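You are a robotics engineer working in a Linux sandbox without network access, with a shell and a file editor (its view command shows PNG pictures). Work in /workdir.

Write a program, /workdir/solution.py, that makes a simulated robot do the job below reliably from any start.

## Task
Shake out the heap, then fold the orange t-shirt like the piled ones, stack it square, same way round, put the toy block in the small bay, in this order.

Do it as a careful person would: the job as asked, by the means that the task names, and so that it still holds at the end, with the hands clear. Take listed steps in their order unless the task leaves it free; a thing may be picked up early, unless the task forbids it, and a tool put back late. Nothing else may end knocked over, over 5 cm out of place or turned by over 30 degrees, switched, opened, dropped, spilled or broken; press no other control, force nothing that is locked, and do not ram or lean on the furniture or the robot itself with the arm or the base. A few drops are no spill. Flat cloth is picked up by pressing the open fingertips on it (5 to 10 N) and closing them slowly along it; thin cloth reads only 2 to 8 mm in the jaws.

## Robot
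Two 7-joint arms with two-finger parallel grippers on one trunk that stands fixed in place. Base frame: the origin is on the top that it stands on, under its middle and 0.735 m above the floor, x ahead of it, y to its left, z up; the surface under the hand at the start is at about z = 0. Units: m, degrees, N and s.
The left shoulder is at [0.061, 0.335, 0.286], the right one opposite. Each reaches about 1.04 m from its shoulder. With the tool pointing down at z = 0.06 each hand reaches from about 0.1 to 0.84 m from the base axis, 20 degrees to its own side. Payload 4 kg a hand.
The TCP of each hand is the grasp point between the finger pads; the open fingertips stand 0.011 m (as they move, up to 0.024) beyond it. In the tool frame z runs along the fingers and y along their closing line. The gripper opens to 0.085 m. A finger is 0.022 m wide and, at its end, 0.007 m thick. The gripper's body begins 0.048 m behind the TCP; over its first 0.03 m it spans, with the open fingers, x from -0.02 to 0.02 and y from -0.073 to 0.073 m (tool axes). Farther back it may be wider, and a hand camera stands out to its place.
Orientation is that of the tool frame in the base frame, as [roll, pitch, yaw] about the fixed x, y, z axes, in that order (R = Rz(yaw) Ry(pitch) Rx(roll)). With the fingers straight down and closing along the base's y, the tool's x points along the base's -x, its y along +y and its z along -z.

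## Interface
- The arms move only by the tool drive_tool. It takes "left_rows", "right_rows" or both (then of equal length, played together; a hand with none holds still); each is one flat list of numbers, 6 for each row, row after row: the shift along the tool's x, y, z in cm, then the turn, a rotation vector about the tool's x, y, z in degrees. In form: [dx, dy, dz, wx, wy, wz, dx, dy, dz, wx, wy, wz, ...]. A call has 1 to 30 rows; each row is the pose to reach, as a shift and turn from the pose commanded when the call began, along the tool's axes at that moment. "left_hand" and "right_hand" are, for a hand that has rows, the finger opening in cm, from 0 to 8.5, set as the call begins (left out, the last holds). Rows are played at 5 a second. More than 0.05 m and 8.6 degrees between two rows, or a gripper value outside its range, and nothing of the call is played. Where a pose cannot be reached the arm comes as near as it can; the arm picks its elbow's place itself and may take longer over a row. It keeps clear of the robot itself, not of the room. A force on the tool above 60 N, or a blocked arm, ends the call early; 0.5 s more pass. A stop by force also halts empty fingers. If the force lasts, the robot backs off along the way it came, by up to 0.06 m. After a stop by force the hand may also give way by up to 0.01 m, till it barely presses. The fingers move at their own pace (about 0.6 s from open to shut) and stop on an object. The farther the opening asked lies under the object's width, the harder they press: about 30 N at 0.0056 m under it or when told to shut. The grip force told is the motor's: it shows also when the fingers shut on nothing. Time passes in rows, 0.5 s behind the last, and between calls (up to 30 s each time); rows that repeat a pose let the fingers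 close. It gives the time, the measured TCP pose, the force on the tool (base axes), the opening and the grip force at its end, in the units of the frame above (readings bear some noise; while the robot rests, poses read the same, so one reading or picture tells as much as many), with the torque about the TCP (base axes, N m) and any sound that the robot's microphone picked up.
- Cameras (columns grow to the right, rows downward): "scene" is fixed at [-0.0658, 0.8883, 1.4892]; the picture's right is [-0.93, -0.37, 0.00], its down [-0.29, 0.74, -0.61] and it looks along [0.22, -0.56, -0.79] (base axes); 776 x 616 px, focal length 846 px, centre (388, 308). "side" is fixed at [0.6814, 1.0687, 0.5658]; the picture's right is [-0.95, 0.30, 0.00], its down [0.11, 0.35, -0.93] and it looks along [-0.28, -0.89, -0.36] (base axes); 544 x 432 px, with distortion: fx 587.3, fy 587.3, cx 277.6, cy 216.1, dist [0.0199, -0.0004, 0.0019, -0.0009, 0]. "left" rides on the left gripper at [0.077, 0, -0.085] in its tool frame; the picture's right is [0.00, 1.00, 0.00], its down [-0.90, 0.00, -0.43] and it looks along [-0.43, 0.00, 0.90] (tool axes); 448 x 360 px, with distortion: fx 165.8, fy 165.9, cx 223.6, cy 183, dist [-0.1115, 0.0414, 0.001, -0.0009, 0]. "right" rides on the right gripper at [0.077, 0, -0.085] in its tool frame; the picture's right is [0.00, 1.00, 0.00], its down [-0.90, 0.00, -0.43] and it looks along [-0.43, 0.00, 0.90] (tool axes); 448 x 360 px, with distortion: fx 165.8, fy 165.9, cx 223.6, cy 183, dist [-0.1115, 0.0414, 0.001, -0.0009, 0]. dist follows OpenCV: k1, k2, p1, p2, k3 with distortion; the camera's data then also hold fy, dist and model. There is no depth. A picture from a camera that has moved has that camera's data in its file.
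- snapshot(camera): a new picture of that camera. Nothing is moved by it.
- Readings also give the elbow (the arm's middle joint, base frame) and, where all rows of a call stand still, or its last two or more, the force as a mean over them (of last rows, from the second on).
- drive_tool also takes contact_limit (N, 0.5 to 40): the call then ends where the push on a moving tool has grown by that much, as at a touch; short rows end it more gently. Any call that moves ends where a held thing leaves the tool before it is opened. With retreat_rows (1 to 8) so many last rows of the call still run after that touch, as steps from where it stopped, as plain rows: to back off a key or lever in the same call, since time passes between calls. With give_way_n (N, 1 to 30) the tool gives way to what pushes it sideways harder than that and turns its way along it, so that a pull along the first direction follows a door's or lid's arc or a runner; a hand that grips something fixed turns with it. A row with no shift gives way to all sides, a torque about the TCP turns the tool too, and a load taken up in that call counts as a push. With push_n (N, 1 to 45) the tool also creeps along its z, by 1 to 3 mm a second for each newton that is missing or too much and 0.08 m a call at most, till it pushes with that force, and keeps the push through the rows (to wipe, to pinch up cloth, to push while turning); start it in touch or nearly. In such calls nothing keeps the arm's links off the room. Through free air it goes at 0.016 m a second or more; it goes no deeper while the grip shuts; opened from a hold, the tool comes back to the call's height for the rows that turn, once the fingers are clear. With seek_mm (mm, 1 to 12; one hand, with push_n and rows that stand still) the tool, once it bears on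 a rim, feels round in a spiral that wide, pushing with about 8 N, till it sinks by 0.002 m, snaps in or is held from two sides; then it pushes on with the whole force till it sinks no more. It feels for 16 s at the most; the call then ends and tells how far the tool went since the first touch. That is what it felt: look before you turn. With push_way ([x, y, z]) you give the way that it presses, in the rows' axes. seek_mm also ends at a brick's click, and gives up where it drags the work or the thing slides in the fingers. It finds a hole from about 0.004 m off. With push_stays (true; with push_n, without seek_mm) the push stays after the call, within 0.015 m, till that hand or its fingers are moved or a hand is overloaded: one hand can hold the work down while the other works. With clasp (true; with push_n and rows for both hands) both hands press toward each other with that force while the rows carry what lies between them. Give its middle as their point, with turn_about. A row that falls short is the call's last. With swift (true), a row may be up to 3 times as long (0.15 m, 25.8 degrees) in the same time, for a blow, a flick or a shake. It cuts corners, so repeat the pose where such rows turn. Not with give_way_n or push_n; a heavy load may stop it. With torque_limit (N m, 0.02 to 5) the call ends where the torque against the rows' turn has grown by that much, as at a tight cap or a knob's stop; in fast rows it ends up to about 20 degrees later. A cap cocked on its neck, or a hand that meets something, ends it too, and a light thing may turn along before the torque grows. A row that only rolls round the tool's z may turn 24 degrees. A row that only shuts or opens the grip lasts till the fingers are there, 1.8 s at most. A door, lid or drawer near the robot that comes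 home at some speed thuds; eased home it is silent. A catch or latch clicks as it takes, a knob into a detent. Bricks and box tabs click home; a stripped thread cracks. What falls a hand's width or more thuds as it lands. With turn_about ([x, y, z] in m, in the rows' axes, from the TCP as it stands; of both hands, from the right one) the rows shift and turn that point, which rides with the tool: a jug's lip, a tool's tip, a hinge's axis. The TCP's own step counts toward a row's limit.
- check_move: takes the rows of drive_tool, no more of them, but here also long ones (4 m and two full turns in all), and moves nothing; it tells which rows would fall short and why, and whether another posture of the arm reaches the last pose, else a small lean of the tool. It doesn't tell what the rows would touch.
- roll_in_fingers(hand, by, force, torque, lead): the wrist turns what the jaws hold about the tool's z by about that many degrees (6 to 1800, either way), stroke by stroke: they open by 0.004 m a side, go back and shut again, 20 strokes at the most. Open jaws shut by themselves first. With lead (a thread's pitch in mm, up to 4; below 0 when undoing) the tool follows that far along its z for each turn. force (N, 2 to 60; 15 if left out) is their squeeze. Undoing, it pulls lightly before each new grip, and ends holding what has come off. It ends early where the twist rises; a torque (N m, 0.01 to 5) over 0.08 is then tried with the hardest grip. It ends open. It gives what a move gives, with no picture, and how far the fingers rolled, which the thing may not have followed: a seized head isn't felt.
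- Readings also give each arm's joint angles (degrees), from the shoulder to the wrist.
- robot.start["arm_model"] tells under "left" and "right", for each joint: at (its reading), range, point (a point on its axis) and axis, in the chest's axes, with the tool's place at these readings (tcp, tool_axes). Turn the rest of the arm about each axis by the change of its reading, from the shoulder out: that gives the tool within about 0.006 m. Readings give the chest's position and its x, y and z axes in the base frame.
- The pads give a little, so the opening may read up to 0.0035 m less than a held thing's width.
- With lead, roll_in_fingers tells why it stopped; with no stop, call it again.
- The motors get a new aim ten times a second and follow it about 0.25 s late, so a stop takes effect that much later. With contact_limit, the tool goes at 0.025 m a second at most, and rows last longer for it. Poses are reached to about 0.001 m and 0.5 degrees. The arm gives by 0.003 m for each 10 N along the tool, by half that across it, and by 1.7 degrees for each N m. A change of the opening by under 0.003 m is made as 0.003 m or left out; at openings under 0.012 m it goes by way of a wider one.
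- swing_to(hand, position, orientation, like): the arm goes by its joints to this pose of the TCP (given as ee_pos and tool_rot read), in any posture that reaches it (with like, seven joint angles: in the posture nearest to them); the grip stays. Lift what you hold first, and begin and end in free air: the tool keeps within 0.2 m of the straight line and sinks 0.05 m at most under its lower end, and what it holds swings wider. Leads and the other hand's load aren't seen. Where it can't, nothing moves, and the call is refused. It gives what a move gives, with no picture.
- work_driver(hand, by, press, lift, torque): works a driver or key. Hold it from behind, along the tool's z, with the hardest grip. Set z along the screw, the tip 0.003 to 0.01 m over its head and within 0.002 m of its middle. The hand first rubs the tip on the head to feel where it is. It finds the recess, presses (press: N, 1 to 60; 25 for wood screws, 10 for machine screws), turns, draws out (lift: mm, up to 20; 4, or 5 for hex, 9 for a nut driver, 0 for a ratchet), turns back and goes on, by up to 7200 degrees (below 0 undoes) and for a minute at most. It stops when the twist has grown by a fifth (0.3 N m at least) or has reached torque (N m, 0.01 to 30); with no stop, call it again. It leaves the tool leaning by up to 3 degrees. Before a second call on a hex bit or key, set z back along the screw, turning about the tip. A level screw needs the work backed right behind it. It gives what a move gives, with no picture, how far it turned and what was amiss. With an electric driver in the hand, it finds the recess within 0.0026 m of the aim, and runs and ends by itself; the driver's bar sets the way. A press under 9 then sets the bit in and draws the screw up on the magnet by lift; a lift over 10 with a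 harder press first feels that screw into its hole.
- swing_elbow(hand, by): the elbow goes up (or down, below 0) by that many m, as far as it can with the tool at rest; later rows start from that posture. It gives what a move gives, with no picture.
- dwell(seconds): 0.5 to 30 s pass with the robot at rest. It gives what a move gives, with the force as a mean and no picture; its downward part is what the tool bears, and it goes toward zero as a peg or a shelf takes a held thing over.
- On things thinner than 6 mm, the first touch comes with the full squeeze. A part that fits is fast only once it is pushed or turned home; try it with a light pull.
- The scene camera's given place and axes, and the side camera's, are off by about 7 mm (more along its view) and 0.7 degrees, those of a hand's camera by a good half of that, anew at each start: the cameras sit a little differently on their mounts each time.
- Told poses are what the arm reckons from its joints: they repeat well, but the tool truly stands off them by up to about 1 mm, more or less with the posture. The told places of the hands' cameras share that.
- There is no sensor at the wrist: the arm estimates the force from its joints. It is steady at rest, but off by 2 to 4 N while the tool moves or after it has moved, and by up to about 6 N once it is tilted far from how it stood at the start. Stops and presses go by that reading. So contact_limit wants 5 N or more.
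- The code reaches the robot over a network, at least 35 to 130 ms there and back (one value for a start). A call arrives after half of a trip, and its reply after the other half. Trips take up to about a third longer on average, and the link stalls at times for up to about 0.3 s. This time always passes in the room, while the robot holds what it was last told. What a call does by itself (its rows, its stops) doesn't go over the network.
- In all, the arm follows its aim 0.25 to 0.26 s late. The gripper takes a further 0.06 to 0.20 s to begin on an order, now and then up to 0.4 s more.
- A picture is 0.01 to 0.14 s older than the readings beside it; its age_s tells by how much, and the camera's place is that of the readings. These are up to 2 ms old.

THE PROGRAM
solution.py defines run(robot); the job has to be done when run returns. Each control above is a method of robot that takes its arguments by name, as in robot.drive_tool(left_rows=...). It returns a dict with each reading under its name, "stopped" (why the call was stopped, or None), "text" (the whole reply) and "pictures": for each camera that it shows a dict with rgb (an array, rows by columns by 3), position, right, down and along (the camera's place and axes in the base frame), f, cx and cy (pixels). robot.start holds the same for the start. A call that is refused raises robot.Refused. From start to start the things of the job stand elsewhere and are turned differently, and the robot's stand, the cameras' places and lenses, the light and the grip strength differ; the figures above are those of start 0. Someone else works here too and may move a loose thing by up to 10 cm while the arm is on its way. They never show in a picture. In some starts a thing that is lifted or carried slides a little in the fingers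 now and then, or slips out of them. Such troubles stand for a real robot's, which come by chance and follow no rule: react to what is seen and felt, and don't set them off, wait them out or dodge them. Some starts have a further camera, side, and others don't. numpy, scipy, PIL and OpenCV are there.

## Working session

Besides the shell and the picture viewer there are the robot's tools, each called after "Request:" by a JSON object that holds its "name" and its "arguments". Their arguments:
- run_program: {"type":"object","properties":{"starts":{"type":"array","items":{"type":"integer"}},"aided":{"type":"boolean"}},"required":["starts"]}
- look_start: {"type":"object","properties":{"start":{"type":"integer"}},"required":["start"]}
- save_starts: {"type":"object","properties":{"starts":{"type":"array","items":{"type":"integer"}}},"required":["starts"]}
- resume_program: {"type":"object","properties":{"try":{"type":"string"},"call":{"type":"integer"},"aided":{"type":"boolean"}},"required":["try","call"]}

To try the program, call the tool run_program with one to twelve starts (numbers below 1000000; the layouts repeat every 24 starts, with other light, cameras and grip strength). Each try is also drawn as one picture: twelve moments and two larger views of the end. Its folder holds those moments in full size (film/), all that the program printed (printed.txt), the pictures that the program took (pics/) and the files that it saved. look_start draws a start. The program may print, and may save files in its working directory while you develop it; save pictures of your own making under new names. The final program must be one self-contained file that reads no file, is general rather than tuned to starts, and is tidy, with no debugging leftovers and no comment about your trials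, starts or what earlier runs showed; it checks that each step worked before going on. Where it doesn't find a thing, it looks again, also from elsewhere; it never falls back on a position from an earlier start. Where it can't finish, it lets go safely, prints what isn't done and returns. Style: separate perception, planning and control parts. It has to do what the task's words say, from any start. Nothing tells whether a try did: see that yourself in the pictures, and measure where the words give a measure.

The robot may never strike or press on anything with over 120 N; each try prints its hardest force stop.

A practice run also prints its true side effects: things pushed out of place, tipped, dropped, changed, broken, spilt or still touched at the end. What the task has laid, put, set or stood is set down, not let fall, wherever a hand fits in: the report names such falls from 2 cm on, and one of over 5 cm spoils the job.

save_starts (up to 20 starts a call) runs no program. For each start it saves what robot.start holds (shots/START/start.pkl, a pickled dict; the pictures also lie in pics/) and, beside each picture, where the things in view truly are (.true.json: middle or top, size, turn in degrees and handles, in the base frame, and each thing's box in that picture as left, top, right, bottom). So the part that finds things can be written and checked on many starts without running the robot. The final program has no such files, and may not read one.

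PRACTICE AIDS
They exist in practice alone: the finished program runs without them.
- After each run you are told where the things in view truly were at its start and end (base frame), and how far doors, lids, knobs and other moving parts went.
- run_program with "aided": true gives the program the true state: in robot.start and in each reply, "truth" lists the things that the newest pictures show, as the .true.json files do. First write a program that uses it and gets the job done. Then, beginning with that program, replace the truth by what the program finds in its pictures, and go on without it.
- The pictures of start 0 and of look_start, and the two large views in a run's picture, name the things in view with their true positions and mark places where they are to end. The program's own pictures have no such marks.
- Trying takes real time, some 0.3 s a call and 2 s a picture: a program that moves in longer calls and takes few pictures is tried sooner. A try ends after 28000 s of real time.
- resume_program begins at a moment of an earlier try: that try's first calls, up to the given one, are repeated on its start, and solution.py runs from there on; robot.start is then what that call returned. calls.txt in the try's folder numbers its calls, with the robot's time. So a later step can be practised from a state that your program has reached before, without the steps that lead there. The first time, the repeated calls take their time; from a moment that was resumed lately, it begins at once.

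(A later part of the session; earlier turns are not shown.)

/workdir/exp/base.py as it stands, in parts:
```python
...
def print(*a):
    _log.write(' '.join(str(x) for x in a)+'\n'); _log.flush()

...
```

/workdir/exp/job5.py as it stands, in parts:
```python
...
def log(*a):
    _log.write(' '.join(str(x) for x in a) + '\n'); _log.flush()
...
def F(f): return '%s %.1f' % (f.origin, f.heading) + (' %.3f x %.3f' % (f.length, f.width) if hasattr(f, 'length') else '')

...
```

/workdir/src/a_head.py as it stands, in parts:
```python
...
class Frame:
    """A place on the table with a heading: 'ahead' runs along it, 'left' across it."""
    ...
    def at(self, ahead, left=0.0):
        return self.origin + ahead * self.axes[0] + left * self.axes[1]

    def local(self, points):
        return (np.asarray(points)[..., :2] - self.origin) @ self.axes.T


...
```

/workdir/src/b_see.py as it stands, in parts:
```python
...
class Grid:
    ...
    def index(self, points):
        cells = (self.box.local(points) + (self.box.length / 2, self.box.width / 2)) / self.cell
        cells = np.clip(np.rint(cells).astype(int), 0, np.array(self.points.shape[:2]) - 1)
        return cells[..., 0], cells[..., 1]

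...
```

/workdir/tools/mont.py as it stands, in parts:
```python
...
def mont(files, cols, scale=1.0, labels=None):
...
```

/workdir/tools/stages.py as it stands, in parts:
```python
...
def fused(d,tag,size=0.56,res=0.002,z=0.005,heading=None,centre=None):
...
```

View /workdir/out/a.png

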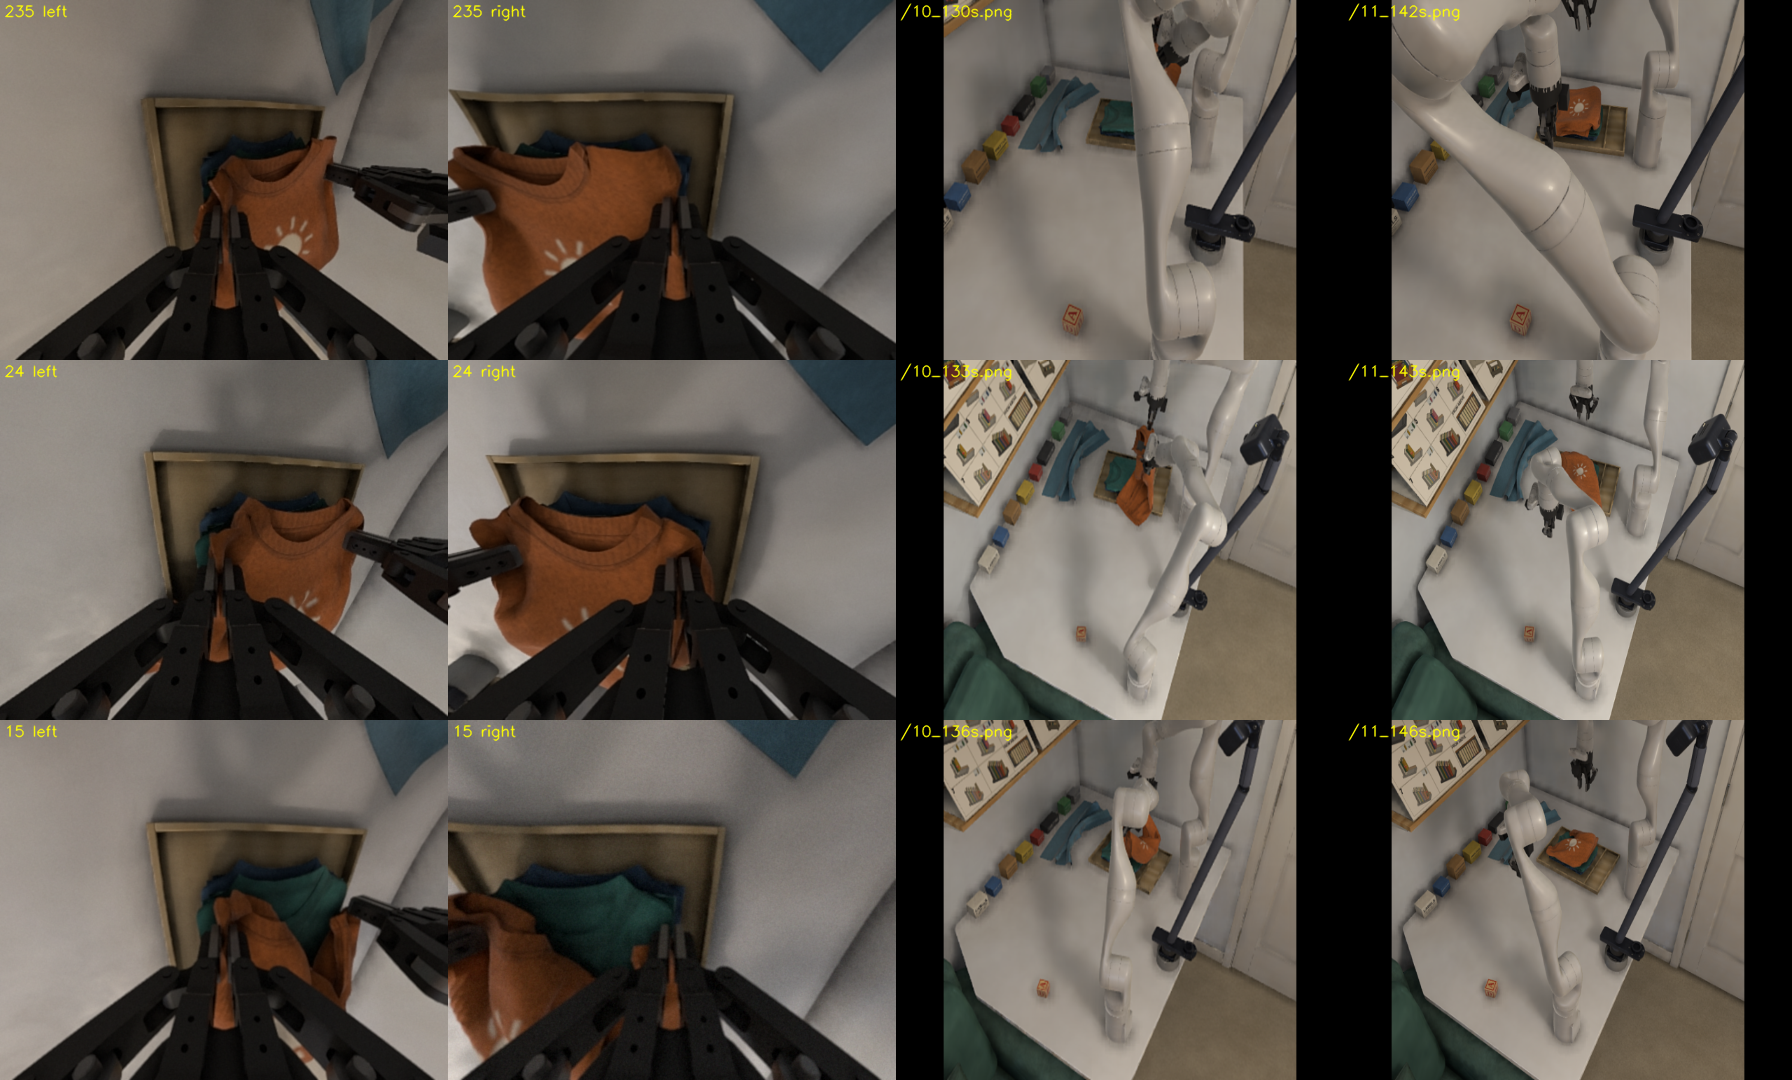

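```bash
cd /workdir && cat tools/mock2.py tools/kin.py; head -5 runs/009_start284/calls.txt | cut -c1-400
```

```text
"""Kinematic stand-in with crude pictures: catches logic errors before a real try."""
from tools.s import *
from scipy.spatial.transform import Rotation as Rot
import runpy
HN=('left','right')
def fr(o,h):
    h=np.radians(h); A=np.array([[np.cos(h),np.sin(h)],[-np.sin(h),np.cos(h)]]); return lambda P: np.array(o[:2])+np.array(P,float)@A
def rect(l,w,c=0): return [(c+l/2,w/2),(c+l/2,-w/2),(c-l/2,-w/2),(c-l/2,w/2)]
def sym(P): return P+[(a,-b) for a,b in P[::-1]]
class Refused(Exception): pass
class Mock:
    Refused=Refused
    def __init__(s,i):
        s.start=start(i); s.T=truth(i); s.start['truth']=list(s.T.values()); s.t=0; s.stage=0; s.held=False; s.i=i
        s.pose={h:(np.array(s.start[h+'_ee_pos']),Rot.from_euler('xyz',s.start[h+'_tool_rot'],degrees=True).as_matrix()) for h in HN}; s.w=dict.fromkeys(HN,0.085)
        S=mod(); s.wall=S.find_back_wall([S.View(p,0.085 if n in HN else None) for n,p in s.start['pictures'].items()])
        sh=s.T['orange t-shirt']; n=np.array(sh['neck'])-sh['centre']
        s.cloth=fr(sh['centre'],np.degrees(np.arctan2(n[1],n[0])))([(.086,-.096),(.129,-.019),(.08,.05),(0,.08),(-.092,.08),(-.09,0),(-.06,-.07)]); s.cz=0.005
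        s.block=np.array(s.T['toy block']['centre'][:2]); s.byaw=s.T['toy block']['yaw']; s.rows=0
    def reply(s):
        r=dict(s.start); r['time_s']=round(s.t,1); r['text']=''; r['stopped']=None
        for h in HN: r[h+'_ee_pos']=s.pose[h][0].round(4); r[h+'_tool_rot']=Rot.from_matrix(s.pose[h][1]).as_euler('xyz',degrees=True); r[h+'_grip_width']=s.w[h]
        return r
    def snapshot(s,camera):
        p=dict(s.start['pictures'][camera])
        if camera in HN:
            t,R=s.pose[camera]; p.update(position=t+R@[.077,0,-.085],right=R@[0,1,0],down=R@[-.9027,0,-.4302],along=R@[-.4302,0,.9027])
            v,u=np.indices((360,448)); K=np.array([[p['f'],0,p['cx']],[0,p['fy'],p['cy']],[0,0,1]])
            xy=cv2.undistortPoints(np.c_[u.ravel(),v.ravel()].astype(float)[:,None],K,np.array(p['dist']))[:,0]
            d=p['along']+xy[:,:1]*p['right']+xy[:,1:]*p['down']; im=np.full((360*448,3),170,np.uint8)
            te=s.T['folded teal t-shirt']; P=fr(te['centre'],te['yaw']+90)
            polys=[(P(rect(.36,.25,-.031)),.018,(120,105,80)),(P(rect(.205,.172)),.04,(45,80,77)),(P(rect(.01,.07,.06)),.047,(38,68,66)),(fr(s.block,s.byaw)(rect(.04,.04)),.04,(160,112,85)),(s.cloth,s.cz,(140,80,43))]
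            for k,c in enumerate([(110,45,42),(150,130,60),(50,85,64),(50,72,98)]): polys.append((fr(s.wall.origin,s.wall.heading)(np.array(rect(.05,.06))+(0,.1*k-.15)),.03,c))
            for poly,z,c in polys:
                k=(z-p['position'][2])/np.minimum(d[:,2],-1e-3); X=p['position'][:2]+k[:,None]*d[:,:2]
                m=np.zeros((1200,2000),np.uint8); cv2.fillPoly(m,[np.rint((poly[:,::-1]+(1,.2))*1000).astype(np.int32)],1)
                I=np.rint((X+(.2,1))*1000).astype(int); ok=(I>=0).all(1)&(I<(1200,2000)).all(1); ok[ok]=m[I[ok,0],I[ok,1]]>0; im[ok]=c
            p['rgb']=im.reshape(360,448,3)
        r=s.reply(); r['pictures']={camera:p}; return r
    def tips(s): return [s.pose[h][0]+.024*s.pose[h][1][:,2] for h in HN]
    def release(s):
        a,b=s.tips(); d=a-b; h=np.degrees(np.arctan2(d[1],d[0]))-90; s.stage+=1
        if s.stage==1:
            s.F=fr(fr((a+b)/2,h)([(.287,-.028)])[0],h-4); s.cloth=s.F(sym([(0,.157),(-.21,.157),(-.25,.235),(-.285,.23)]))
        if s.stage==2: s.cloth=s.F(sym([(0,.157),(-.27,.157),(-.28,.21),(-.33,.24),(-.38,.16),(-.426,.055)]))
        if s.stage==3: s.cloth=s.F([(0,.09),(-.41,.09),(-.426,.05),(-.426,-.055),(-.38,-.16),(-.33,-.24),(-.28,-.21),(-.27,-.157),(0,-.157)])
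        if s.stage==4: s.cloth=s.F(sym([(0,.09),(-.405,.09),(-.426,.055)])); s.cz=.008
        if s.stage==5: s.cloth=s.F(sym([(0.015,.055),(0,.09),(-.2,.09)])); s.cz=.015
        if s.stage==6: s.cloth=fr((a+b)/2,h)(rect(.21,.18,-.07)); s.cz=.06
    def drive_tool(s,left_rows=None,right_rows=None,swift=False,left_hand=None,right_hand=None,**kw):
        rows={h:np.array(r).reshape(-1,6) for h,r in (('left',left_rows),('right',right_rows)) if r is not None}
        g=dict(left=left_hand,right=right_hand)
        if s.held and any(g[h] for h in HN):
            if s.held=='cloth': s.release()
            else: s.block=s.tips()[HN.index(s.held)][:2]
            s.held=False
        for h in HN:
            if g[h] is not None: s.w[h]=max(g[h]/100,0.003)
        for h,t in zip(HN,s.tips()):
            if g[h] is not None and np.linalg.norm(t[:2]-s.block)<0.02 and t[2]<.04 and g[h]<4: s.held=h; s.w[h]=0.039
        if left_hand==0 and right_hand==0: s.held='cloth'
        for h,r in rows.items():
            assert 1<=len(r)<=30; s.rows+=len(r)/2
            r=np.r_[np.zeros((1,6)),r]; k=3 if swift else 1
            assert np.linalg.norm(np.diff(r[:,:3],axis=0),axis=1).max()<5*k,'step'
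            q=Rot.from_rotvec(r[:,3:],degrees=True); assert np.degrees((q[:-1].inv()*q[1:]).magnitude()).max()<8.6*k,'turn'
            p,R=s.pose[h]; s.pose[h]=(p+R@r[-1,:3]/100,R@q[-1].as_matrix())
        s.t+=0.3+0.2*len(r); return s.reply()
    def dwell(s,seconds): s.t+=seconds; return s.reply()
    def swing_elbow(s,**k): return s.reply()
def go(k,path='/workdir/solution.py'):
    d=f'/tmp/mock_start{k}'; os.makedirs(d,exist_ok=True); os.chdir(d)
    m=Mock(k%24); runpy.run_path(path)['run'](m); os.chdir('/workdir'); return m
if __name__=='__main__':
    for k in map(int,sys.argv[1:]):
        t=time.time()
        try: m=go(k); err='t=%.0f'%m.t
        except Exception as e:
            import traceback; err=traceback.format_exc()[-500:]
        L=open(f'/tmp/mock_start{k}/log.txt').read().split('\n')
        print(k,[l[l.index('laid'):] for l in L if l.startswith('wall')],' '.join(l.replace(' strain ',':').replace('look ','L') for l in L if 'strain' in l and float(l.split()[-1])>1),err,'%.0fs'%(time.time()-t),flush=True)
import numpy as np, pickle
from scipy.spatial.transform import Rotation as Rot
S=pickle.load(open('/workdir/shots/0/start.pkl','rb'))
CH=np.array(S['chest position'])
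DOWN = np.array([[-1., 0, 0], [0, 1, 0], [0, 0, -1]])
def Rz(d): return Rot.from_euler('z', d, degrees=True).as_matrix()
def Ry(d): return Rot.from_euler('y', d, degrees=True).as_matrix()
def Rx(d): return Rot.from_euler('x', d, degrees=True).as_matrix()
def rod(a,t):
    K=np.array([[0,-a[2],a[1]],[a[2],0,-a[0]],[-a[1],a[0],0]]); return np.eye(3)+np.sin(t)*K+(1-np.cos(t))*K@K
def fk(h,q):
    m=S['arm_model'][h]; R=np.eye(3); t=np.zeros(3); P=[];Ax=[]
    for i in range(7):
        a=np.array(m['axis'][i]); a=a/np.linalg.norm(a); p=np.array(m['point'][i])
        P.append(R@p+t+CH); Ax.append(R@a)
        Ri=rod(a,np.radians(q[i]-m['at'][i]))
        t=R@(p-Ri@p)+t; R=R@Ri
    return R@np.array(m['tcp'])+t+CH, R@np.array(m['tool_axes']).T, np.array(P), np.array(Ax)
def ik(h,p,R,q,it=60):
    rg=np.array(S['arm_model'][h]['range']); q=np.array(q,float)
    for k in range(it):
        x,M,P,Ax=fk(h,q)
        e=np.r_[p-x,0.3*Rot.from_matrix(R@M.T).as_rotvec()]
        if np.linalg.norm(e)<3e-4: break
        J=np.r_[np.cross(Ax,x-P).T,0.3*Ax.T]
        for _ in range(3):
            dq=np.degrees(J.T@np.linalg.solve(J@J.T+1e-3*np.eye(6),e))
            bad=((q>=rg[:,1]-1e-6)&(dq>0))|((q<=rg[:,0]+1e-6)&(dq<0))
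            if not bad.any(): break
            J[:,bad]=0
        dq*=min(1,15/max(abs(dq).max(),1e-9)); q=np.clip(q+dq,rg[:,0],rg[:,1])
    return q,np.linalg.norm(e)
1 6.7 s drive_tool
2 9.7 s drive_tool
3 9.8 s snapshot
4 9.9 s snapshot
5 22.6 s drive_tool
```

```bash
cd /workdir && for s in 284 49 133 156 245 99 80; do echo == $s; sed -n '/^s1/,/^s2/p' runs/009_start$s/log.txt | grep -v '^     [lr] [-0-9]*:' | cut -c1-200; done
```

```text
== 284
s1 [0.587 0.095] 36.0 w 0.319 len 0.288 [ 0.353 -0.075] 41.1 [-0.297  0.237] [-0.255 -0.218]
flap strain 0.0
   #15 drive_tool 30 {'left_hand': 3.5000000000000004, 'right_hand': 3.5000000000000004} t 54.0 real 7 None
      l [0.3368, 0.0697, 0.0996] [0.9, -0.1, 0.6] w 0.0356 0.1 [ 35  28 -11 116   8  38   2]
      r [0.4953, -0.082, 0.1003] [1.3, -1.1, -0.2] w 0.0348 0.1 [  15   41  -23   92   19   51 -100]
   #16 drive_tool 3 {'left_hand': 3.5000000000000004, 'right_hand': 3.5000000000000004} t 55.2 real 6 None
      l [0.3368, 0.0693, 0.0302] [-0.1, -0.2, 3.9] w 0.0356 0.1 [ 38  37  -8 119  11  25   0]
      r [0.4951, -0.0823, 0.0299] [1.8, -0.4, 0.9] w 0.0344 0.0 [  17   48  -21   94   23   42 -103]
   #17 drive_tool 1 {'left_hand': 0, 'right_hand': 0} t 56.4 real 12 None
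      l [0.3366, 0.0693, 0.0303] [-1.0, -0.4, 3.5] w 0.002 28.7 [ 38  37  -8 119  11  25   0]
      r [0.495, -0.0823, 0.0302] [1.3, -0.7, 1.6] w 0.002 28.7 [  17   48  -21   94   23   42 -103]
   #18 drive_tool 12 {} t 59.4 real 30 None
      l [0.1728, -0.0704, 0.0298] [-0.9, -0.1, 1.2] w 0.002 29.0 [ 79  41  -2 107  16  38 -40]
      r [0.307, -0.2491, 0.031] [1.1, 0.8, 2.1] w 0.002 28.8 [-14  36 -28 136  20  17 -84]
   #19 drive_tool 6 {'left_hand': 2.0, 'right_hand': 2.0} t 61.4 real 20 None
      l [0.1389, -0.1001, 0.0797] [-0.4, -1.1, 0.7] w 0.02 0.1 [ 83  38  -4 100  14  49 -42]
      r [0.2755, -0.2817, 0.082] [0.7, 0.2, -1.4] w 0.02 0.0 [-44  34 -48 134  14  34 -68]
look s2 strain 0.6
   #20 drive_tool 30 {'left_hand': 2.0, 'right_hand': 2.0} t 68.0 real 7 None
      l [0.3504, 0.0685, 0.3555] [0.7, 1.3, -0.7] w 0.02 0.0 [  65    8   38   92  -18   80 -150]
      r [0.4867, -0.1245, 0.3552] [0.5, -1.8, 0.1] w 0.02 0.1 [ -6  31 -49  67  15  92 -93]
  truth [0.375, -0.065, 0.004] [[0.462, 0.183, 0.002], [0.647, -0.052, 0.002], [0.437, -0.308, 0.011], [0.166, 0.049, 0.01]] [0.224, -0.179, 0.002] 0.94 0.024
s2 [0.551 0.08 ] 38.4 w 0.317 len 0.411 [ 0.229 -0.176] 34.9 [-0.317  0.233] [-0.315 -0.232]
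== 49
s1 [0.636 0.187] 18.5 w 0.314 len 0.278 [0.373 0.099] 23.2 [-0.292  0.238] [-0.252 -0.211]
flap strain 0.0
   #15 drive_tool 30 {'left_hand': 3.5000000000000004, 'right_hand': 3.5000000000000004} t 51.7 real 6 None
      l [0.4234, 0.2246, 0.0993] [0.4, -0.7, -0.7] w 0.0349 0.0 [ -3  30 -26 116  20  39  36]
      r [0.5039, 0.0703, 0.1013] [1.1, -1.5, 0.4] w 0.0356 0.1 [ 56  52  39  75 -44  66 -81]
   #16 drive_tool 3 {'left_hand': 3.5000000000000004, 'right_hand': 3.5000000000000004} t 52.8 real 7 None
      l [0.4234, 0.2245, 0.0293] [1.6, -0.7, 2.6] w 0.0349 0.2 [  2  38 -19 119  26  27  30]
      r [0.5044, 0.0703, 0.0314] [1.5, 0.1, -1.0] w 0.0356 0.0 [ 56  57  36  78 -48  59 -77]
   #17 drive_tool 1 {'left_hand': 0, 'right_hand': 0} t 54.0 real 11 None
      l [0.4234, 0.2243, 0.0296] [1.4, -1.0, 2.3] w 0.0 17.1 [  2  38 -19 119  26  27  30]
      r [0.5043, 0.0704, 0.0315] [1.2, 0.0, -0.8] w 0.0 17.4 [ 56  57  36  78 -48  59 -77]
   #18 drive_tool 12 {} t 57.6 real 14 None
      l [0.2008, 0.1267, 0.0307] [-0.1, -1.1, 0.5] w 0.0 16.9 [ 60  34 -10 134  37  28 -33]
      r [0.26, -0.0375, 0.0312] [1.2, 0.0, -1.4] w 0.0 16.8 [ 42  35   4 134 -83  22 -29]
   #19 drive_tool 6 {'left_hand': 2.0, 'right_hand': 2.0} t 59.8 real 3 None
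      l [0.1595, 0.1094, 0.0813] [-1.0, -1.8, -0.9] w 0.0202 0.1 [ 62  26 -19 132  26  39 -31]
      r [0.2182, -0.0546, 0.0819] [-0.1, -0.9, -1.0] w 0.0202 0.2 [ 48  23   9 140 -70  24 -46]
look s2 strain 0.1
   #20 drive_tool 30 {'left_hand': 2.0, 'right_hand': 2.0} t 66.3 real 6 None
      l [0.4007, 0.2293, 0.3542] [-0.1, -2.2, -0.9] w 0.0202 0.1 [  32    6   17   91    0   84 -124]
      r [0.4754, 0.0081, 0.3555] [0.7, -0.7, -1.3] w 0.0202 0.1 [ 50  31  31  60 -24  92 -96]
  truth [0.468, 0.138, 0.007] [[0.573, 0.29, 0.002], [0.695, 0.04, 0.007], [0.458, -0.077, 0.001], [0.305, 0.306, 0.005]] [0.475, 0.158, 0.006] 0.66 0.029
s2 [0.638 0.188] 19.2 w 0.317 len 0.270 [0.383 0.1  ] 22.1 [-0.281  0.238] [-0.252 -0.207]
== 133
s1 [0.564 0.083] 36.8 w 0.313 len 0.276 [ 0.342 -0.083] 40.9 [-0.297  0.233] [-0.252 -0.212]
flap strain 0.0
   #15 drive_tool 30 {'left_hand': 3.5000000000000004, 'right_hand': 3.5000000000000004} t 50.5 real 6 None
      l [0.3372, 0.0703, 0.0997] [-0.8, -0.5, -1.1] w 0.0348 0.1 [ 38  27  -7 116   5  37   5]
      r [0.4926, -0.0855, 0.0996] [0.1, -1.8, -0.6] w 0.0348 0.0 [ 20  39 -15  93  12  50 -92]
   #16 drive_tool 3 {'left_hand': 3.5000000000000004, 'right_hand': 3.5000000000000004} t 51.6 real 8 None
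      l [0.3376, 0.0699, 0.0295] [1.5, -1.4, 1.0] w 0.0348 0.1 [ 39  37  -5 119   7  25   3]
      r [0.4934, -0.0856, 0.03] [-0.8, -1.2, 0.6] w 0.0348 0.0 [ 22  46 -12  95  13  40 -93]
   #17 drive_tool 1 {'left_hand': 0, 'right_hand': 0} t 52.8 real 9 None
      l [0.3373, 0.0702, 0.0299] [0.1, -0.7, 2.0] w 0.0 32.2 [ 39  36  -5 119   7  25   3]
      r [0.4933, -0.0857, 0.0299] [-1.0, -1.3, 0.7] w 0.0 33.0 [ 22  46 -12  95  13  40 -93]
   #18 drive_tool 12 {} t 55.7 real 6 None
      l [0.1673, -0.077, 0.0294] [-1.8, -0.6, 0.3] w 0.0 32.2 [ 82  42   0 106  13  38 -39]
      r [0.3056, -0.2538, 0.0298] [-0.5, -0.4, 0.7] w 0.0 32.6 [-11  34 -22 137  10  16 -71]
   #19 drive_tool 6 {'left_hand': 2.0, 'right_hand': 2.0} t 57.8 real 3 None
      l [0.1327, -0.1065, 0.08] [-0.4, -0.2, -1.6] w 0.02 0.1 [ 85  38  -1  99  11  49 -41]
      r [0.2733, -0.2862, 0.0811] [-0.2, 0.4, 0.5] w 0.02 0.1 [-38  31 -39 134   6  34 -57]
look s2 strain 0.0
   #20 drive_tool 30 {'left_hand': 2.0, 'right_hand': 2.0} t 64.4 real 6 None
      l [0.3309, 0.0566, 0.3559] [0.1, -0.6, -2.0] w 0.02 0.1 [  64   10   44   93  -28   85 -144]
      r [0.4664, -0.1384, 0.3552] [-1.0, -0.6, -1.3] w 0.02 0.0 [ -6  26 -43  72   9  89 -87]
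  truth [0.414, -0.022, 0.007] [[0.475, 0.207, 0.002], [0.661, -0.04, 0.003], [0.467, -0.226, 0.001], [0.199, 0.088, 0.003]] [0.41, -0.004, 0.006] 0.68 0.028
s2 [0.565 0.084] 37.1 w 0.312 len 0.277 [ 0.344 -0.083] 41.6 [-0.295  0.233] [-0.253 -0.212]
== 156
s1 [ 0.583 -0.054] -29.0 w 0.321 len 0.274 [0.344 0.079] -22.8 [-0.262  0.234] [-0.252 -0.216]
flap strain 0.8
   #15 drive_tool 30 {'left_hand': 3.5000000000000004, 'right_hand': 3.5000000000000004} t 54.5 real 7 None
      l [0.4738, 0.1351, 0.1018] [-0.4, -1.0, 0.7] w 0.0352 0.1 [  5  37 -20 100   3  46 -85]
      r [0.4238, -0.0309, 0.1005] [0.1, 0.3, 0.9] w 0.0352 0.1 [43 36  6 99 -5 46 26]
   #16 drive_tool 3 {'left_hand': 3.5000000000000004, 'right_hand': 3.5000000000000004} t 55.7 real 6 None
      l [0.4737, 0.1351, 0.0315] [1.3, -1.1, 0.6] w 0.0352 0.0 [  6  45 -19 102   5  36 -85]
      r [0.4238, -0.031, 0.0297] [-0.1, -0.7, -0.2] w 0.0352 0.0 [ 42  43   5 101  -6  36  27]
   #17 drive_tool 1 {'left_hand': 0, 'right_hand': 0} t 56.9 real 8 None
      l [0.4737, 0.135, 0.0316] [1.3, -1.1, -0.1] w 0.0 19.0 [  6  45 -19 102   5  36 -85]
      r [0.4239, -0.031, 0.0298] [-0.1, -0.7, -0.3] w 0.0 18.8 [ 42  43   5 101  -6  36  27]
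   #18 drive_tool 12 {} t 60.0 real 10 None
      l [0.2571, 0.2324, 0.0317] [-0.1, -0.5, -0.3] w 0.0 18.9 [-10  38 -23 135  -1  25 -70]
      r [0.1648, 0.0809, 0.0293] [1.1, -0.1, 1.1] w 0.0 19.8 [ 91  41  12 109   3  33 -23]
   #19 drive_tool 9 {'left_hand': 2.0, 'right_hand': 2.0} t 62.5 real 4 None
      l [0.2182, 0.2531, 0.0823] [1.2, -2.2, -0.2] w 0.02 0.1 [-33  35 -36 137  -2  37 -61]
      r [0.123, 0.0986, 0.0799] [1.7, 1.1, 1.5] w 0.02 0.0 [ 97  36  13 104   3  43 -27]
look s2 strain 0.0
   #20 drive_tool 30 {'left_hand': 2.0, 'right_hand': 2.0} t 69.1 real 7 None
      l [0.4568, 0.1515, 0.3551] [-0.1, -2.0, -0.8] w 0.02 0.1 [ -7  22 -40  76   6  87 -92]
      r [0.3467, -0.0578, 0.3562] [-1.0, -1.3, -0.9] w 0.02 0.1 [  84   13   64   91  -25   84 -137]
  truth [0.428, 0.037, 0.008] [[0.614, 0.08, 0.002], [0.509, -0.198, 0.002], [0.261, -0.097, 0.001], [0.452, 0.27, 0.003]] [0.437, 0.049, 0.006] 0.67 0.038
s2 [ 0.583 -0.054] -29.0 w 0.320 len 0.273 [0.344 0.079] -23.1 [-0.26   0.234] [-0.251 -0.216]
== 245
s1 [0.637 0.243] 31.6 w 0.314 len 0.280 [0.398 0.096] 34.7 [-0.282  0.235] [-0.257 -0.213]
flap strain 0.0
   #15 drive_tool 30 {'left_hand': 3.5000000000000004, 'right_hand': 3.5000000000000004} t 49.3 real 7 None
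      l [0.425, 0.2267, 0.0996] [-0.2, 0.4, 0.5] w 0.0353 0.0 [ 10  27  -8 116   6  37  37]
      r [0.5318, 0.0883, 0.1008] [0.4, -1.0, 0.3] w 0.0353 0.0 [  26   56  -26   61   12   65 -104]
   #16 drive_tool 3 {'left_hand': 3.5000000000000004, 'right_hand': 3.5000000000000004} t 50.5 real 6 None
      l [0.4255, 0.2271, 0.0293] [-1.0, 0.0, 0.7] w 0.0353 0.0 [ 11  37  -6 119   8  25  36]
      r [0.5324, 0.0885, 0.0315] [1.6, -0.9, 0.1] w 0.0353 0.0 [  26   61  -24   63   13   57 -104]
   #17 drive_tool 1 {'left_hand': 0, 'right_hand': 0} t 51.6 real 12 None
      l [0.4257, 0.2271, 0.0303] [-1.0, 0.0, -0.2] w 0.0 19.6 [ 11  36  -6 119   8  25  36]
      r [0.5323, 0.0884, 0.0314] [1.6, -0.9, -0.1] w 0.0 20.3 [  26   61  -24   64   13   57 -104]
   #18 drive_tool 11 {} t 54.5 real 13 None
      l [0.2239, 0.0896, 0.029] [-0.4, 0.1, -0.7] w 0.0 19.8 [ 73  33   9 135  20  16 -26]
      r [0.3152, -0.0604, 0.0308] [1.8, -0.9, -0.1] w 0.0 19.7 [  26   35  -17  132   19    2 -116]
   #19 drive_tool 5 {'left_hand': 2.0, 'right_hand': 2.0} t 56.4 real 3 None
      l [0.1861, 0.064, 0.0799] [-1.1, 0.0, -3.3] w 0.0199 0.0 [ 79  24   6 131  15  29 -29]
      r [0.2779, -0.0855, 0.0803] [1.2, -1.7, -1.4] w 0.0199 0.0 [  20   24  -26  138   15    8 -116]
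look s2 strain 0.0
   #20 drive_tool 30 {'left_hand': 2.0, 'right_hand': 2.0} t 63.1 real 8 None
      l [0.3979, 0.2309, 0.3544] [-1.2, -1.4, -2.3] w 0.0199 0.0 [  58    7   47   92   -4   84 -132]
      r [0.5194, 0.0319, 0.3547] [0.3, -1.8, -0.7] w 0.0199 0.1 [  23   43  -33   39   14  100 -104]
  truth [0.479, 0.151, 0.008] [[0.566, 0.332, 0.002], [0.7, 0.12, 0.003], [0.518, -0.062, 0.001], [0.279, 0.282, 0.001]] [0.483, 0.172, 0.006] 0.66 0.031
s2 [0.636 0.242] 31.5 w 0.316 len 0.276 [0.401 0.098] 33.5 [-0.275  0.234] [-0.257 -0.212]
== 99
s1 [0.613 0.339] 42.2 w 0.319 len 0.282 [0.404 0.15 ] 46.8 [-0.3    0.233] [-0.253 -0.216]
flap strain 0.0
   #15 drive_tool 30 {'left_hand': 3.5000000000000004, 'right_hand': 3.5000000000000004} t 49.5 real 7 None
      l [0.3973, 0.2816, 0.1005] [-2.1, -0.4, -0.2] w 0.0352 0.2 [ -8  25 -21 122  16  35  24]
      r [0.5326, 0.1714, 0.1011] [0.0, -0.2, 0.9] w 0.0352 0.2 [ 44  64   6  37 -15  79 -86]
   #16 drive_tool 3 {'left_hand': 3.5000000000000004, 'right_hand': 3.5000000000000004} t 50.7 real 8 None
      l [0.3971, 0.2814, 0.03] [0.0, -0.5, 1.3] w 0.0352 0.1 [ -2  35 -13 126  22  21  18]
      r [0.5331, 0.1718, 0.0319] [1.3, 0.7, -0.5] w 0.0352 0.0 [ 44  68   5  41 -16  72 -84]
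   #17 drive_tool 1 {'left_hand': 0, 'right_hand': 0} t 51.8 real 13 None
      l [0.397, 0.2813, 0.0302] [0.2, 0.0, 0.5] w 0.002 19.4 [ -2  35 -13 126  22  21  18]
      r [0.5329, 0.1715, 0.0314] [1.2, 0.7, -0.2] w 0.0 14.6 [ 44  68   5  41 -16  72 -84]
   #18 drive_tool 10 {} t 54.7 real 25 None
      l [0.2503, 0.126, 0.0299] [0.2, 0.4, -0.1] w 0.002 19.4 [ 58  32   1 136  34  17 -42]
      r [0.3673, -0.0044, 0.031] [-0.2, 0.1, -0.3] w 0.0 14.3 [ 34  39  -6 117 -26  17 -63]
   #19 drive_tool 5 {'left_hand': 2.0, 'right_hand': 2.0} t 56.5 real 16 None
      l [0.2191, 0.0926, 0.0794] [-0.4, 1.3, -1.0] w 0.02 0.0 [ 60  24  -8 131  25  31 -41]
      r [0.3371, -0.0373, 0.0812] [-0.1, -0.6, 0.3] w 0.02 0.1 [ 34  28  -5 123 -25  21 -63]
look s2 strain 0.2
   #20 drive_tool 30 {'left_hand': 2.0, 'right_hand': 2.0} t 63.0 real 13 None
      l [0.3802, 0.283, 0.3544] [0.1, 0.8, -1.8] w 0.02 0.1 [  32    2   24   96    0   84 -140]
      r [0.5336, 0.1072, 0.3551] [-0.8, -0.4, 0.0] w 0.02 0.0 [ 41  43   7  36 -13  93 -85]
  truth [0.447, 0.196, 0.006] [[0.509, 0.442, 0.002], [0.714, 0.213, 0.007], [0.55, 0.034, 0.003], [0.23, 0.291, 0.013]] [0.338, 0.132, 0.011] 0.81 0.033
s2 [0.608 0.337] 41.7 w 0.315 len 0.353 [0.344 0.102] 63.9 [-0.313  0.229] [-0.249 -0.198]
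== 80
s1 [0.533 0.205] 42.3 w 0.330 len 0.288 [0.32  0.011] 46.5 [-0.298  0.244] [-0.262 -0.217]
flap strain 0.0
   #15 drive_tool 30 {'left_hand': 3.5000000000000004, 'right_hand': 3.5000000000000004} t 52.2 real 6 None
      l [0.2921, 0.1542, 0.1] [-0.2, -1.1, -0.4] w 0.0352 0.1 [ 47  19  13 132  -8  30  20]
      r [0.4626, 0.0144, 0.0996] [-1.2, 0.1, 0.1] w 0.0356 0.0 [  29   44  -20   85   16   54 -101]
   #16 drive_tool 3 {'left_hand': 3.5000000000000004, 'right_hand': 3.5000000000000004} t 53.3 real 6 None
      l [0.2919, 0.154, 0.0304] [-0.9, -1.0, 0.7] w 0.0352 0.0 [ 42  31   6 136 -13  14  24]
      r [0.4617, 0.014, 0.0298] [0.6, 1.7, 0.7] w 0.0356 0.0 [  30   50  -18   88   20   46 -104]
   #17 drive_tool 1 {'left_hand': 0, 'right_hand': 0} t 54.5 real 11 None
      l [0.292, 0.154, 0.0309] [-1.3, -0.8, 1.5] w 0.0016 41.6 [ 42  31   6 136 -13  14  24]
      r [0.4616, 0.014, 0.0302] [0.2, 1.7, 1.4] w 0.002 41.9 [  30   50  -18   88   20   46 -104]
   #18 drive_tool 12 {} t 57.5 real 34 None
      l [0.1393, -0.0045, 0.0295] [-0.4, -0.5, -0.3] w 0.0016 41.6 [ 94  37  15 121  -2  29 -32]
      r [0.2898, -0.1648, 0.0292] [0.3, 0.8, 2.2] w 0.002 41.4 [  26   32  -12  136   24   13 -107]
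   #19 drive_tool 6 {'left_hand': 2.0, 'right_hand': 2.0} t 59.6 real 17 None
      l [0.1073, -0.0368, 0.0801] [-0.9, 0.1, -1.6] w 0.0196 0.1 [101  33  17 113  -2  42 -36]
      r [0.2615, -0.1998, 0.0803] [0.3, -0.9, -0.5] w 0.02 0.0 [ -8  25 -36 138  12  24 -84]
look s2 strain 0.0
   #20 drive_tool 30 {'left_hand': 2.0, 'right_hand': 2.0} t 66.2 real 9 None
      l [0.307, 0.1533, 0.3552] [-1.9, -0.7, -2.4] w 0.0196 0.1 [  76    9   67   96  -22   95 -139]
      r [0.4569, -0.0238, 0.3556] [-0.4, 0.1, -0.5] w 0.02 0.0 [ 13  32 -38  61  11  92 -94]
  truth [0.342, 0.026, 0.004] [[0.405, 0.285, 0.002], [0.613, 0.053, 0.003], [0.413, -0.203, 0.017], [0.125, 0.136, 0.013]] [0.204, -0.097, 0.002] 0.94 0.027
s2 [0.508 0.177] 42.1 w 0.327 len 0.404 [ 0.209 -0.094] 37.4 [-0.31   0.246] [-0.317 -0.227]
```

```bash
cd /workdir && python - <<'E'
from tools.stages import *
import re
ims=[];lab=[]
for s in (284,80,49,133,156,245):
    d=f'runs/009_start{s}'; L=open(d+'/log.txt').read()
    m=re.search(r'^s1 \[\s*(\S+)\s+(\S+)\s*\] (\S+)',L,re.M); F=S.Frame([float(m[1]),float(m[2])],float(m[3]))
    c=F.at(-0.17); res=0.0008; size=(0.38,0.52)
    im=fused(d,'s1',size,res,0.005,F.heading,c)
    blk=L[m.end():]; k=blk.index("{'left_hand': 0"); 
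    for h in 'lr':
        p=np.array(eval(re.search(h+r' (\[.*?\])',blk[k:])[1])); a,l=S.Frame(c,F.heading).local(p)
        for da in (-0.0175,0.0175):
            cv2.line(im,(int((size[1]/2-l-0.011)/res),int((size[0]/2-a-da)/res)),(int((size[1]/2-l+0.011)/res),int((size[0]/2-a-da)/res)),(255,0,0),2)
    ims.append(im); lab.append(str(s))
cv2.imwrite('out/a.png',mont(ims,3,1.0,lab))
E
```

```text
(no output)
```

View /workdir/out/a.png

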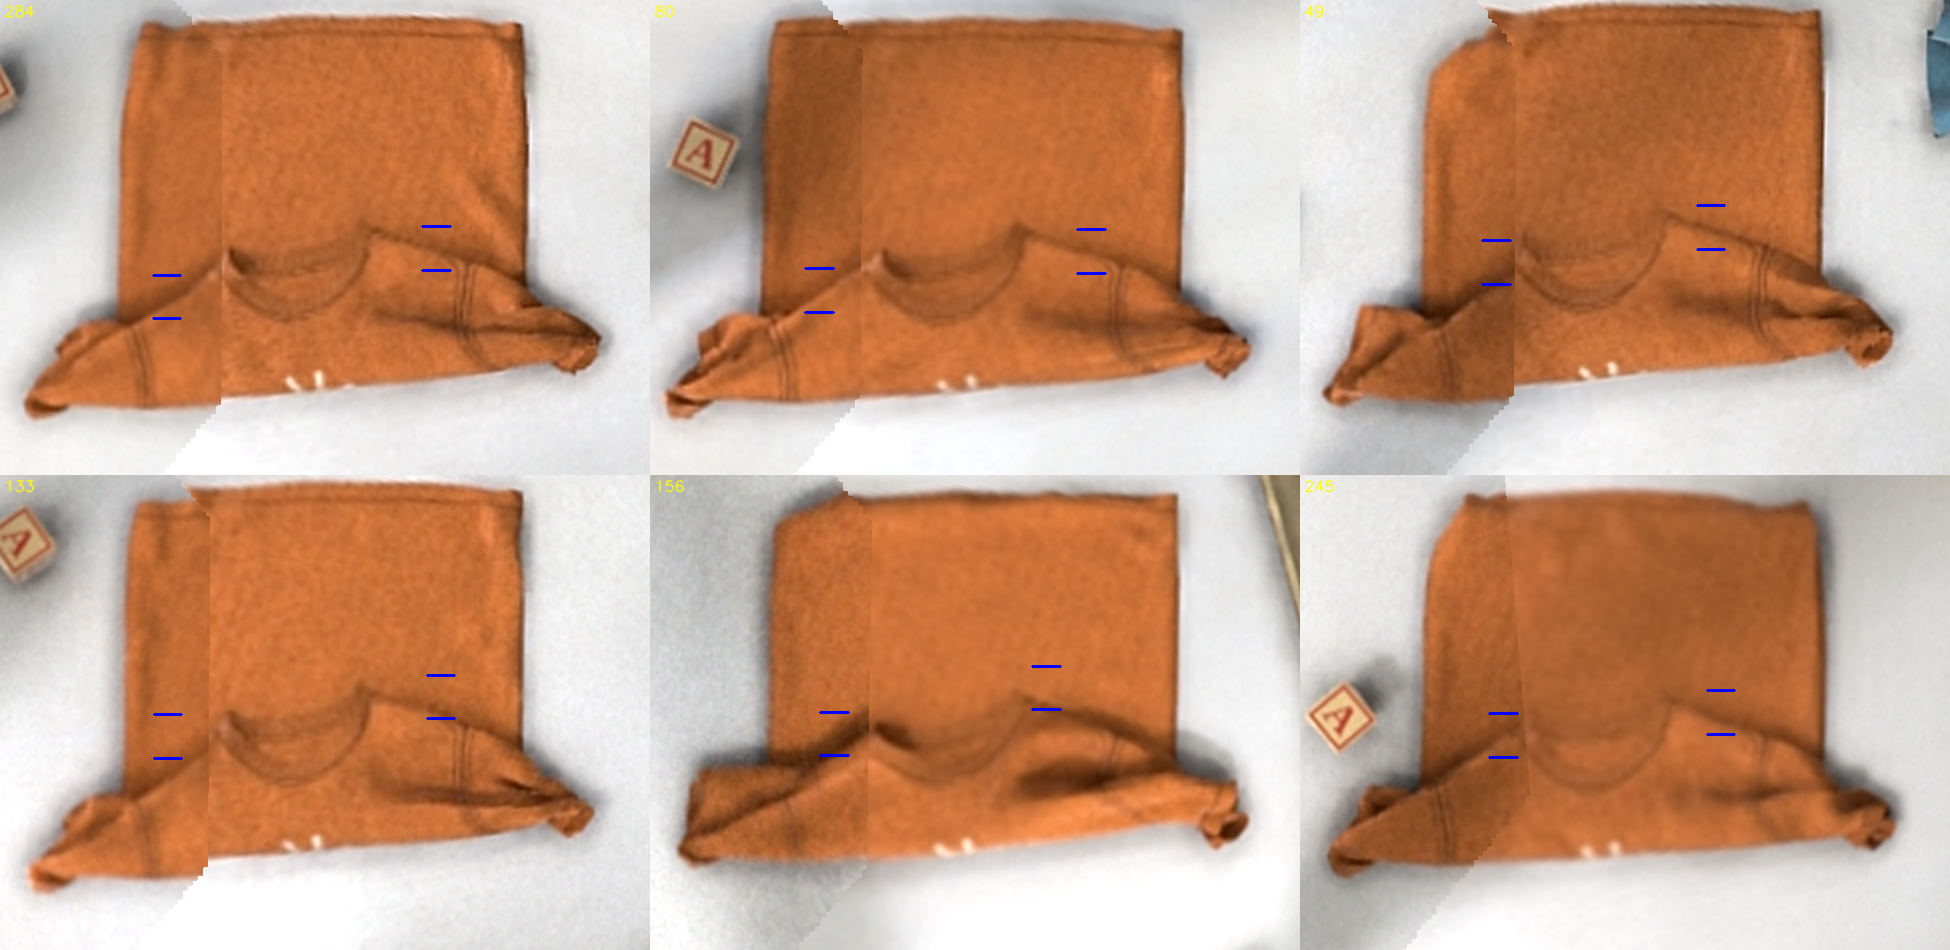

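```bash
cd /workdir && cat > tools/swivel.py <<'E'
from tools.kin import *
import re,glob,sys
def calls(d):
    out=[];tag=''
    for l in open(d+'/log.txt'):
        if 'strain' in l: tag=l.split(' strain')[0]
        m=re.match(r'\s+#(\d+) (\w+) (\d+)',l)
        if m: out.append(dict(n=int(m[1]),name=m[2],rows=int(m[3]),tag=tag))
        m=re.match(r'\s+([lr]) (\[.*?\]) .*\[([-\d\s]+)\]$',l)
        if m and ' w ' in l: out[-1][m[1]]=np.array(m[3].split(),float)
    return out
def swivel(h,q):
    x,M,P,Ax=fk(h,q); sh=np.array([0.061,0.335*(1 if h=='left' else -1),0.286]); w=x-0.3095*M[:,2]
    e=P[3]; t=(w-sh)/np.linalg.norm(w-sh); a=np.cross((0,0,1),t); a/=np.linalg.norm(a); u=np.cross(t,a)
    return np.degrees(np.arctan2((e-sh)@a,(e-sh)@u))
if __name__=='__main__':
  for s in sys.argv[2:]:
    C=calls(glob.glob(f'runs/{int(sys.argv[1]):03d}_start{s}')[0]); print(s)
    for a,b in zip(C,C[1:]):
        if b['rows']==1: continue
        row='%2d %-9s %2d'%(b['n'],b['tag'],b['rows'])
        for h in ('left','right'):
            q=a[h[0]]; x0,M0=fk(h,q)[:2]; x1,M1=fk(h,b[h[0]])[:2]; rv=Rot.from_matrix(M0.T@M1).as_rotvec()
            for t in np.linspace(0,1,16)[1:]: q,_=ik(h,x0+(x1-x0)*t,M0@Rot.from_rotvec(rv*t).as_matrix(),q)
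            row+='   %s %4.0f (model %4.0f) j2 %3.0f'%(h[0],swivel(h,b[h[0]]),swivel(h,q),b[h[0]][1])
        print(row)
E
python -m tools.swivel 9 284 24
```

```text
284
 2 look heap 12   l  -11 (model  -11) j2  35   r   -7 (model   -7) j2  35
 5 shake     20   l   -7 (model   -7) j2  45   r  -18 (model  -18) j2  50
 6 shake      4   l   -6 (model   -6) j2  52   r  -16 (model  -16) j2  57
 8 shake     20   l    1 (model    0) j2  -1   r   -9 (model  -10) j2  20
 9 shake     10   l   -6 (model   -6) j2   6   r  -29 (model  -28) j2  36
10 shake     14   l   -3 (model   -5) j2  31   r  -15 (model  -17) j2  42
11 shake      6   l   -3 (model   -4) j2  22   r  -16 (model  -16) j2  38
12 look s1    8   l   -5 (model   -5) j2  11   r  -21 (model  -21) j2  34
15 flap      30   l    6 (model    6) j2  28   r  -16 (model  -16) j2  41
16 flap       3   l    6 (model    6) j2  37   r  -16 (model  -16) j2  48
18 flap      12   l    2 (model   -1) j2  41   r  -17 (model  -18) j2  36
19 flap       6   l    4 (model    3) j2  38   r  -26 (model  -25) j2  34
20 look s2   30   l   -7 (model   36) j2   8   r  -29 (model  -30) j2  31
23 side1     21   l  -11 (model   -9) j2  40   r  -36 (model  -36) j2  50
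25 side1     12   l  -17 (model  -18) j2  52   r  -41 (model  -41) j2  50
28 side1      6   l  -20 (model  -18) j2  52   r  -45 (model  -44) j2  47
29 side-1     7   l  -20 (model  -20) j2  68   r  -43 (model  -42) j2  54
31 side-1    12   l  -11 (model  -11) j2  49   r  -32 (model  -37) j2  45
34 side-1     6   l  -10 (model  -11) j2  40   r  -34 (model  -34) j2  41
35 look s3   16   l   -9 (model   -8) j2   9   r  -27 (model  -26) j2  27
38 half      30   l   -4 (model    7) j2  32   r  -21 (model  -20) j2  26
39 half       7   l   -6 (model   -6) j2  40   r  -44 (model  -44) j2  62
41 half      19   l   13 (model   38) j2  46   r  -33 (model  -26) j2  68
44 half       5   l   19 (model   18) j2  44   r  -29 (model  -30) j2  71
45 look s4   30   l   -3 (model   -3) j2   7   r  -31 (model  -32) j2  39
48 stack     20   l   38 (model   32) j2  55   r  -64 (model  -63) j2  81
50 stack     30   l   12 (model   20) j2  18   r  -70 (model  -73) j2  57
24
 2 look heap 12   l  -12 (model  -12) j2  35   r    0 (model    1) j2  32
 5 shake     17   l   -6 (model   -4) j2  47   r   -5 (model   -8) j2  45
 6 shake      5   l   -7 (model   -8) j2  58   r   -3 (model   -3) j2  53
 8 shake     20   l   -5 (model   -5) j2   6   r   -0 (model   -1) j2  24
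 9 shake     10   l  -16 (model  -14) j2  17   r  -22 (model  -32) j2  39
10 shake     14   l   -9 (model  -10) j2  31   r   -4 (model   -3) j2  43
11 shake      6   l  -15 (model  -14) j2  23   r   -3 (model   -4) j2  38
12 look s1    8   l  -13 (model  -14) j2  12   r   -7 (model   -7) j2  41
15 flap      30   l   -3 (model -106) j2  26   r   -4 (model   -4) j2  46
16 flap       3   l   -2 (model   -2) j2  36   r   -3 (model   -4) j2  52
18 flap      10   l   -8 (model  -12) j2  35   r   -1 (model   -1) j2  31
19 flap       6   l   -8 (model   -8) j2  29   r   -3 (model   -2) j2  22
20 look s2   30   l  -11 (model   53) j2   7   r   -6 (model   -6) j2  30
23 side1     18   l  -20 (model  -19) j2  46   r  -20 (model  -19) j2  52
25 side1     12   l  -41 (model  -44) j2  78   r  -47 (model  -53) j2  64
28 side1      5   l  -39 (model  -39) j2  69   r  -48 (model  -48) j2  60
29 side-1    11   l  -28 (model  -28) j2  72   r  -22 (model  -20) j2  44
31 side-1    12   l   32 (model   27) j2  58   r  -20 (model  -14) j2  61
34 side-1     5   l   23 (model   23) j2  48   r  -20 (model  -21) j2  59
35 look s3   16   l   -3 (model   -1) j2   2   r   -8 (model   -8) j2  27
38 half      30   l  -16 (model   94) j2  27   r   -4 (model   -5) j2  20
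39 half       5   l   -4 (model   -4) j2  34   r  -11 (model  -10) j2  34
41 half      16   l   27 (model   57) j2  55   r  -11 (model  -19) j2  68
44 half       5   l   28 (model   28) j2  53   r   -9 (model   -9) j2  62
45 look s4   30   l   -2 (model   76) j2  10   r  -13 (model  -13) j2  37
48 stack     20   l   13 (model   15) j2  44   r  -36 (model  -35) j2  74
50 stack     30   l  -36 (model  -40) j2  45   r  -39 (model   -3) j2  28
51 stack     15   l   -9 (model  -12) j2  64   r  -44 (model  -45) j2  55
54 stack      6   l   -8 (model   -8) j2  56   r  -39 (model  -39) j2  46
55 look s5   16   l   -8 (model   -7) j2  20   r  -57 (model  -57) j2  40
```

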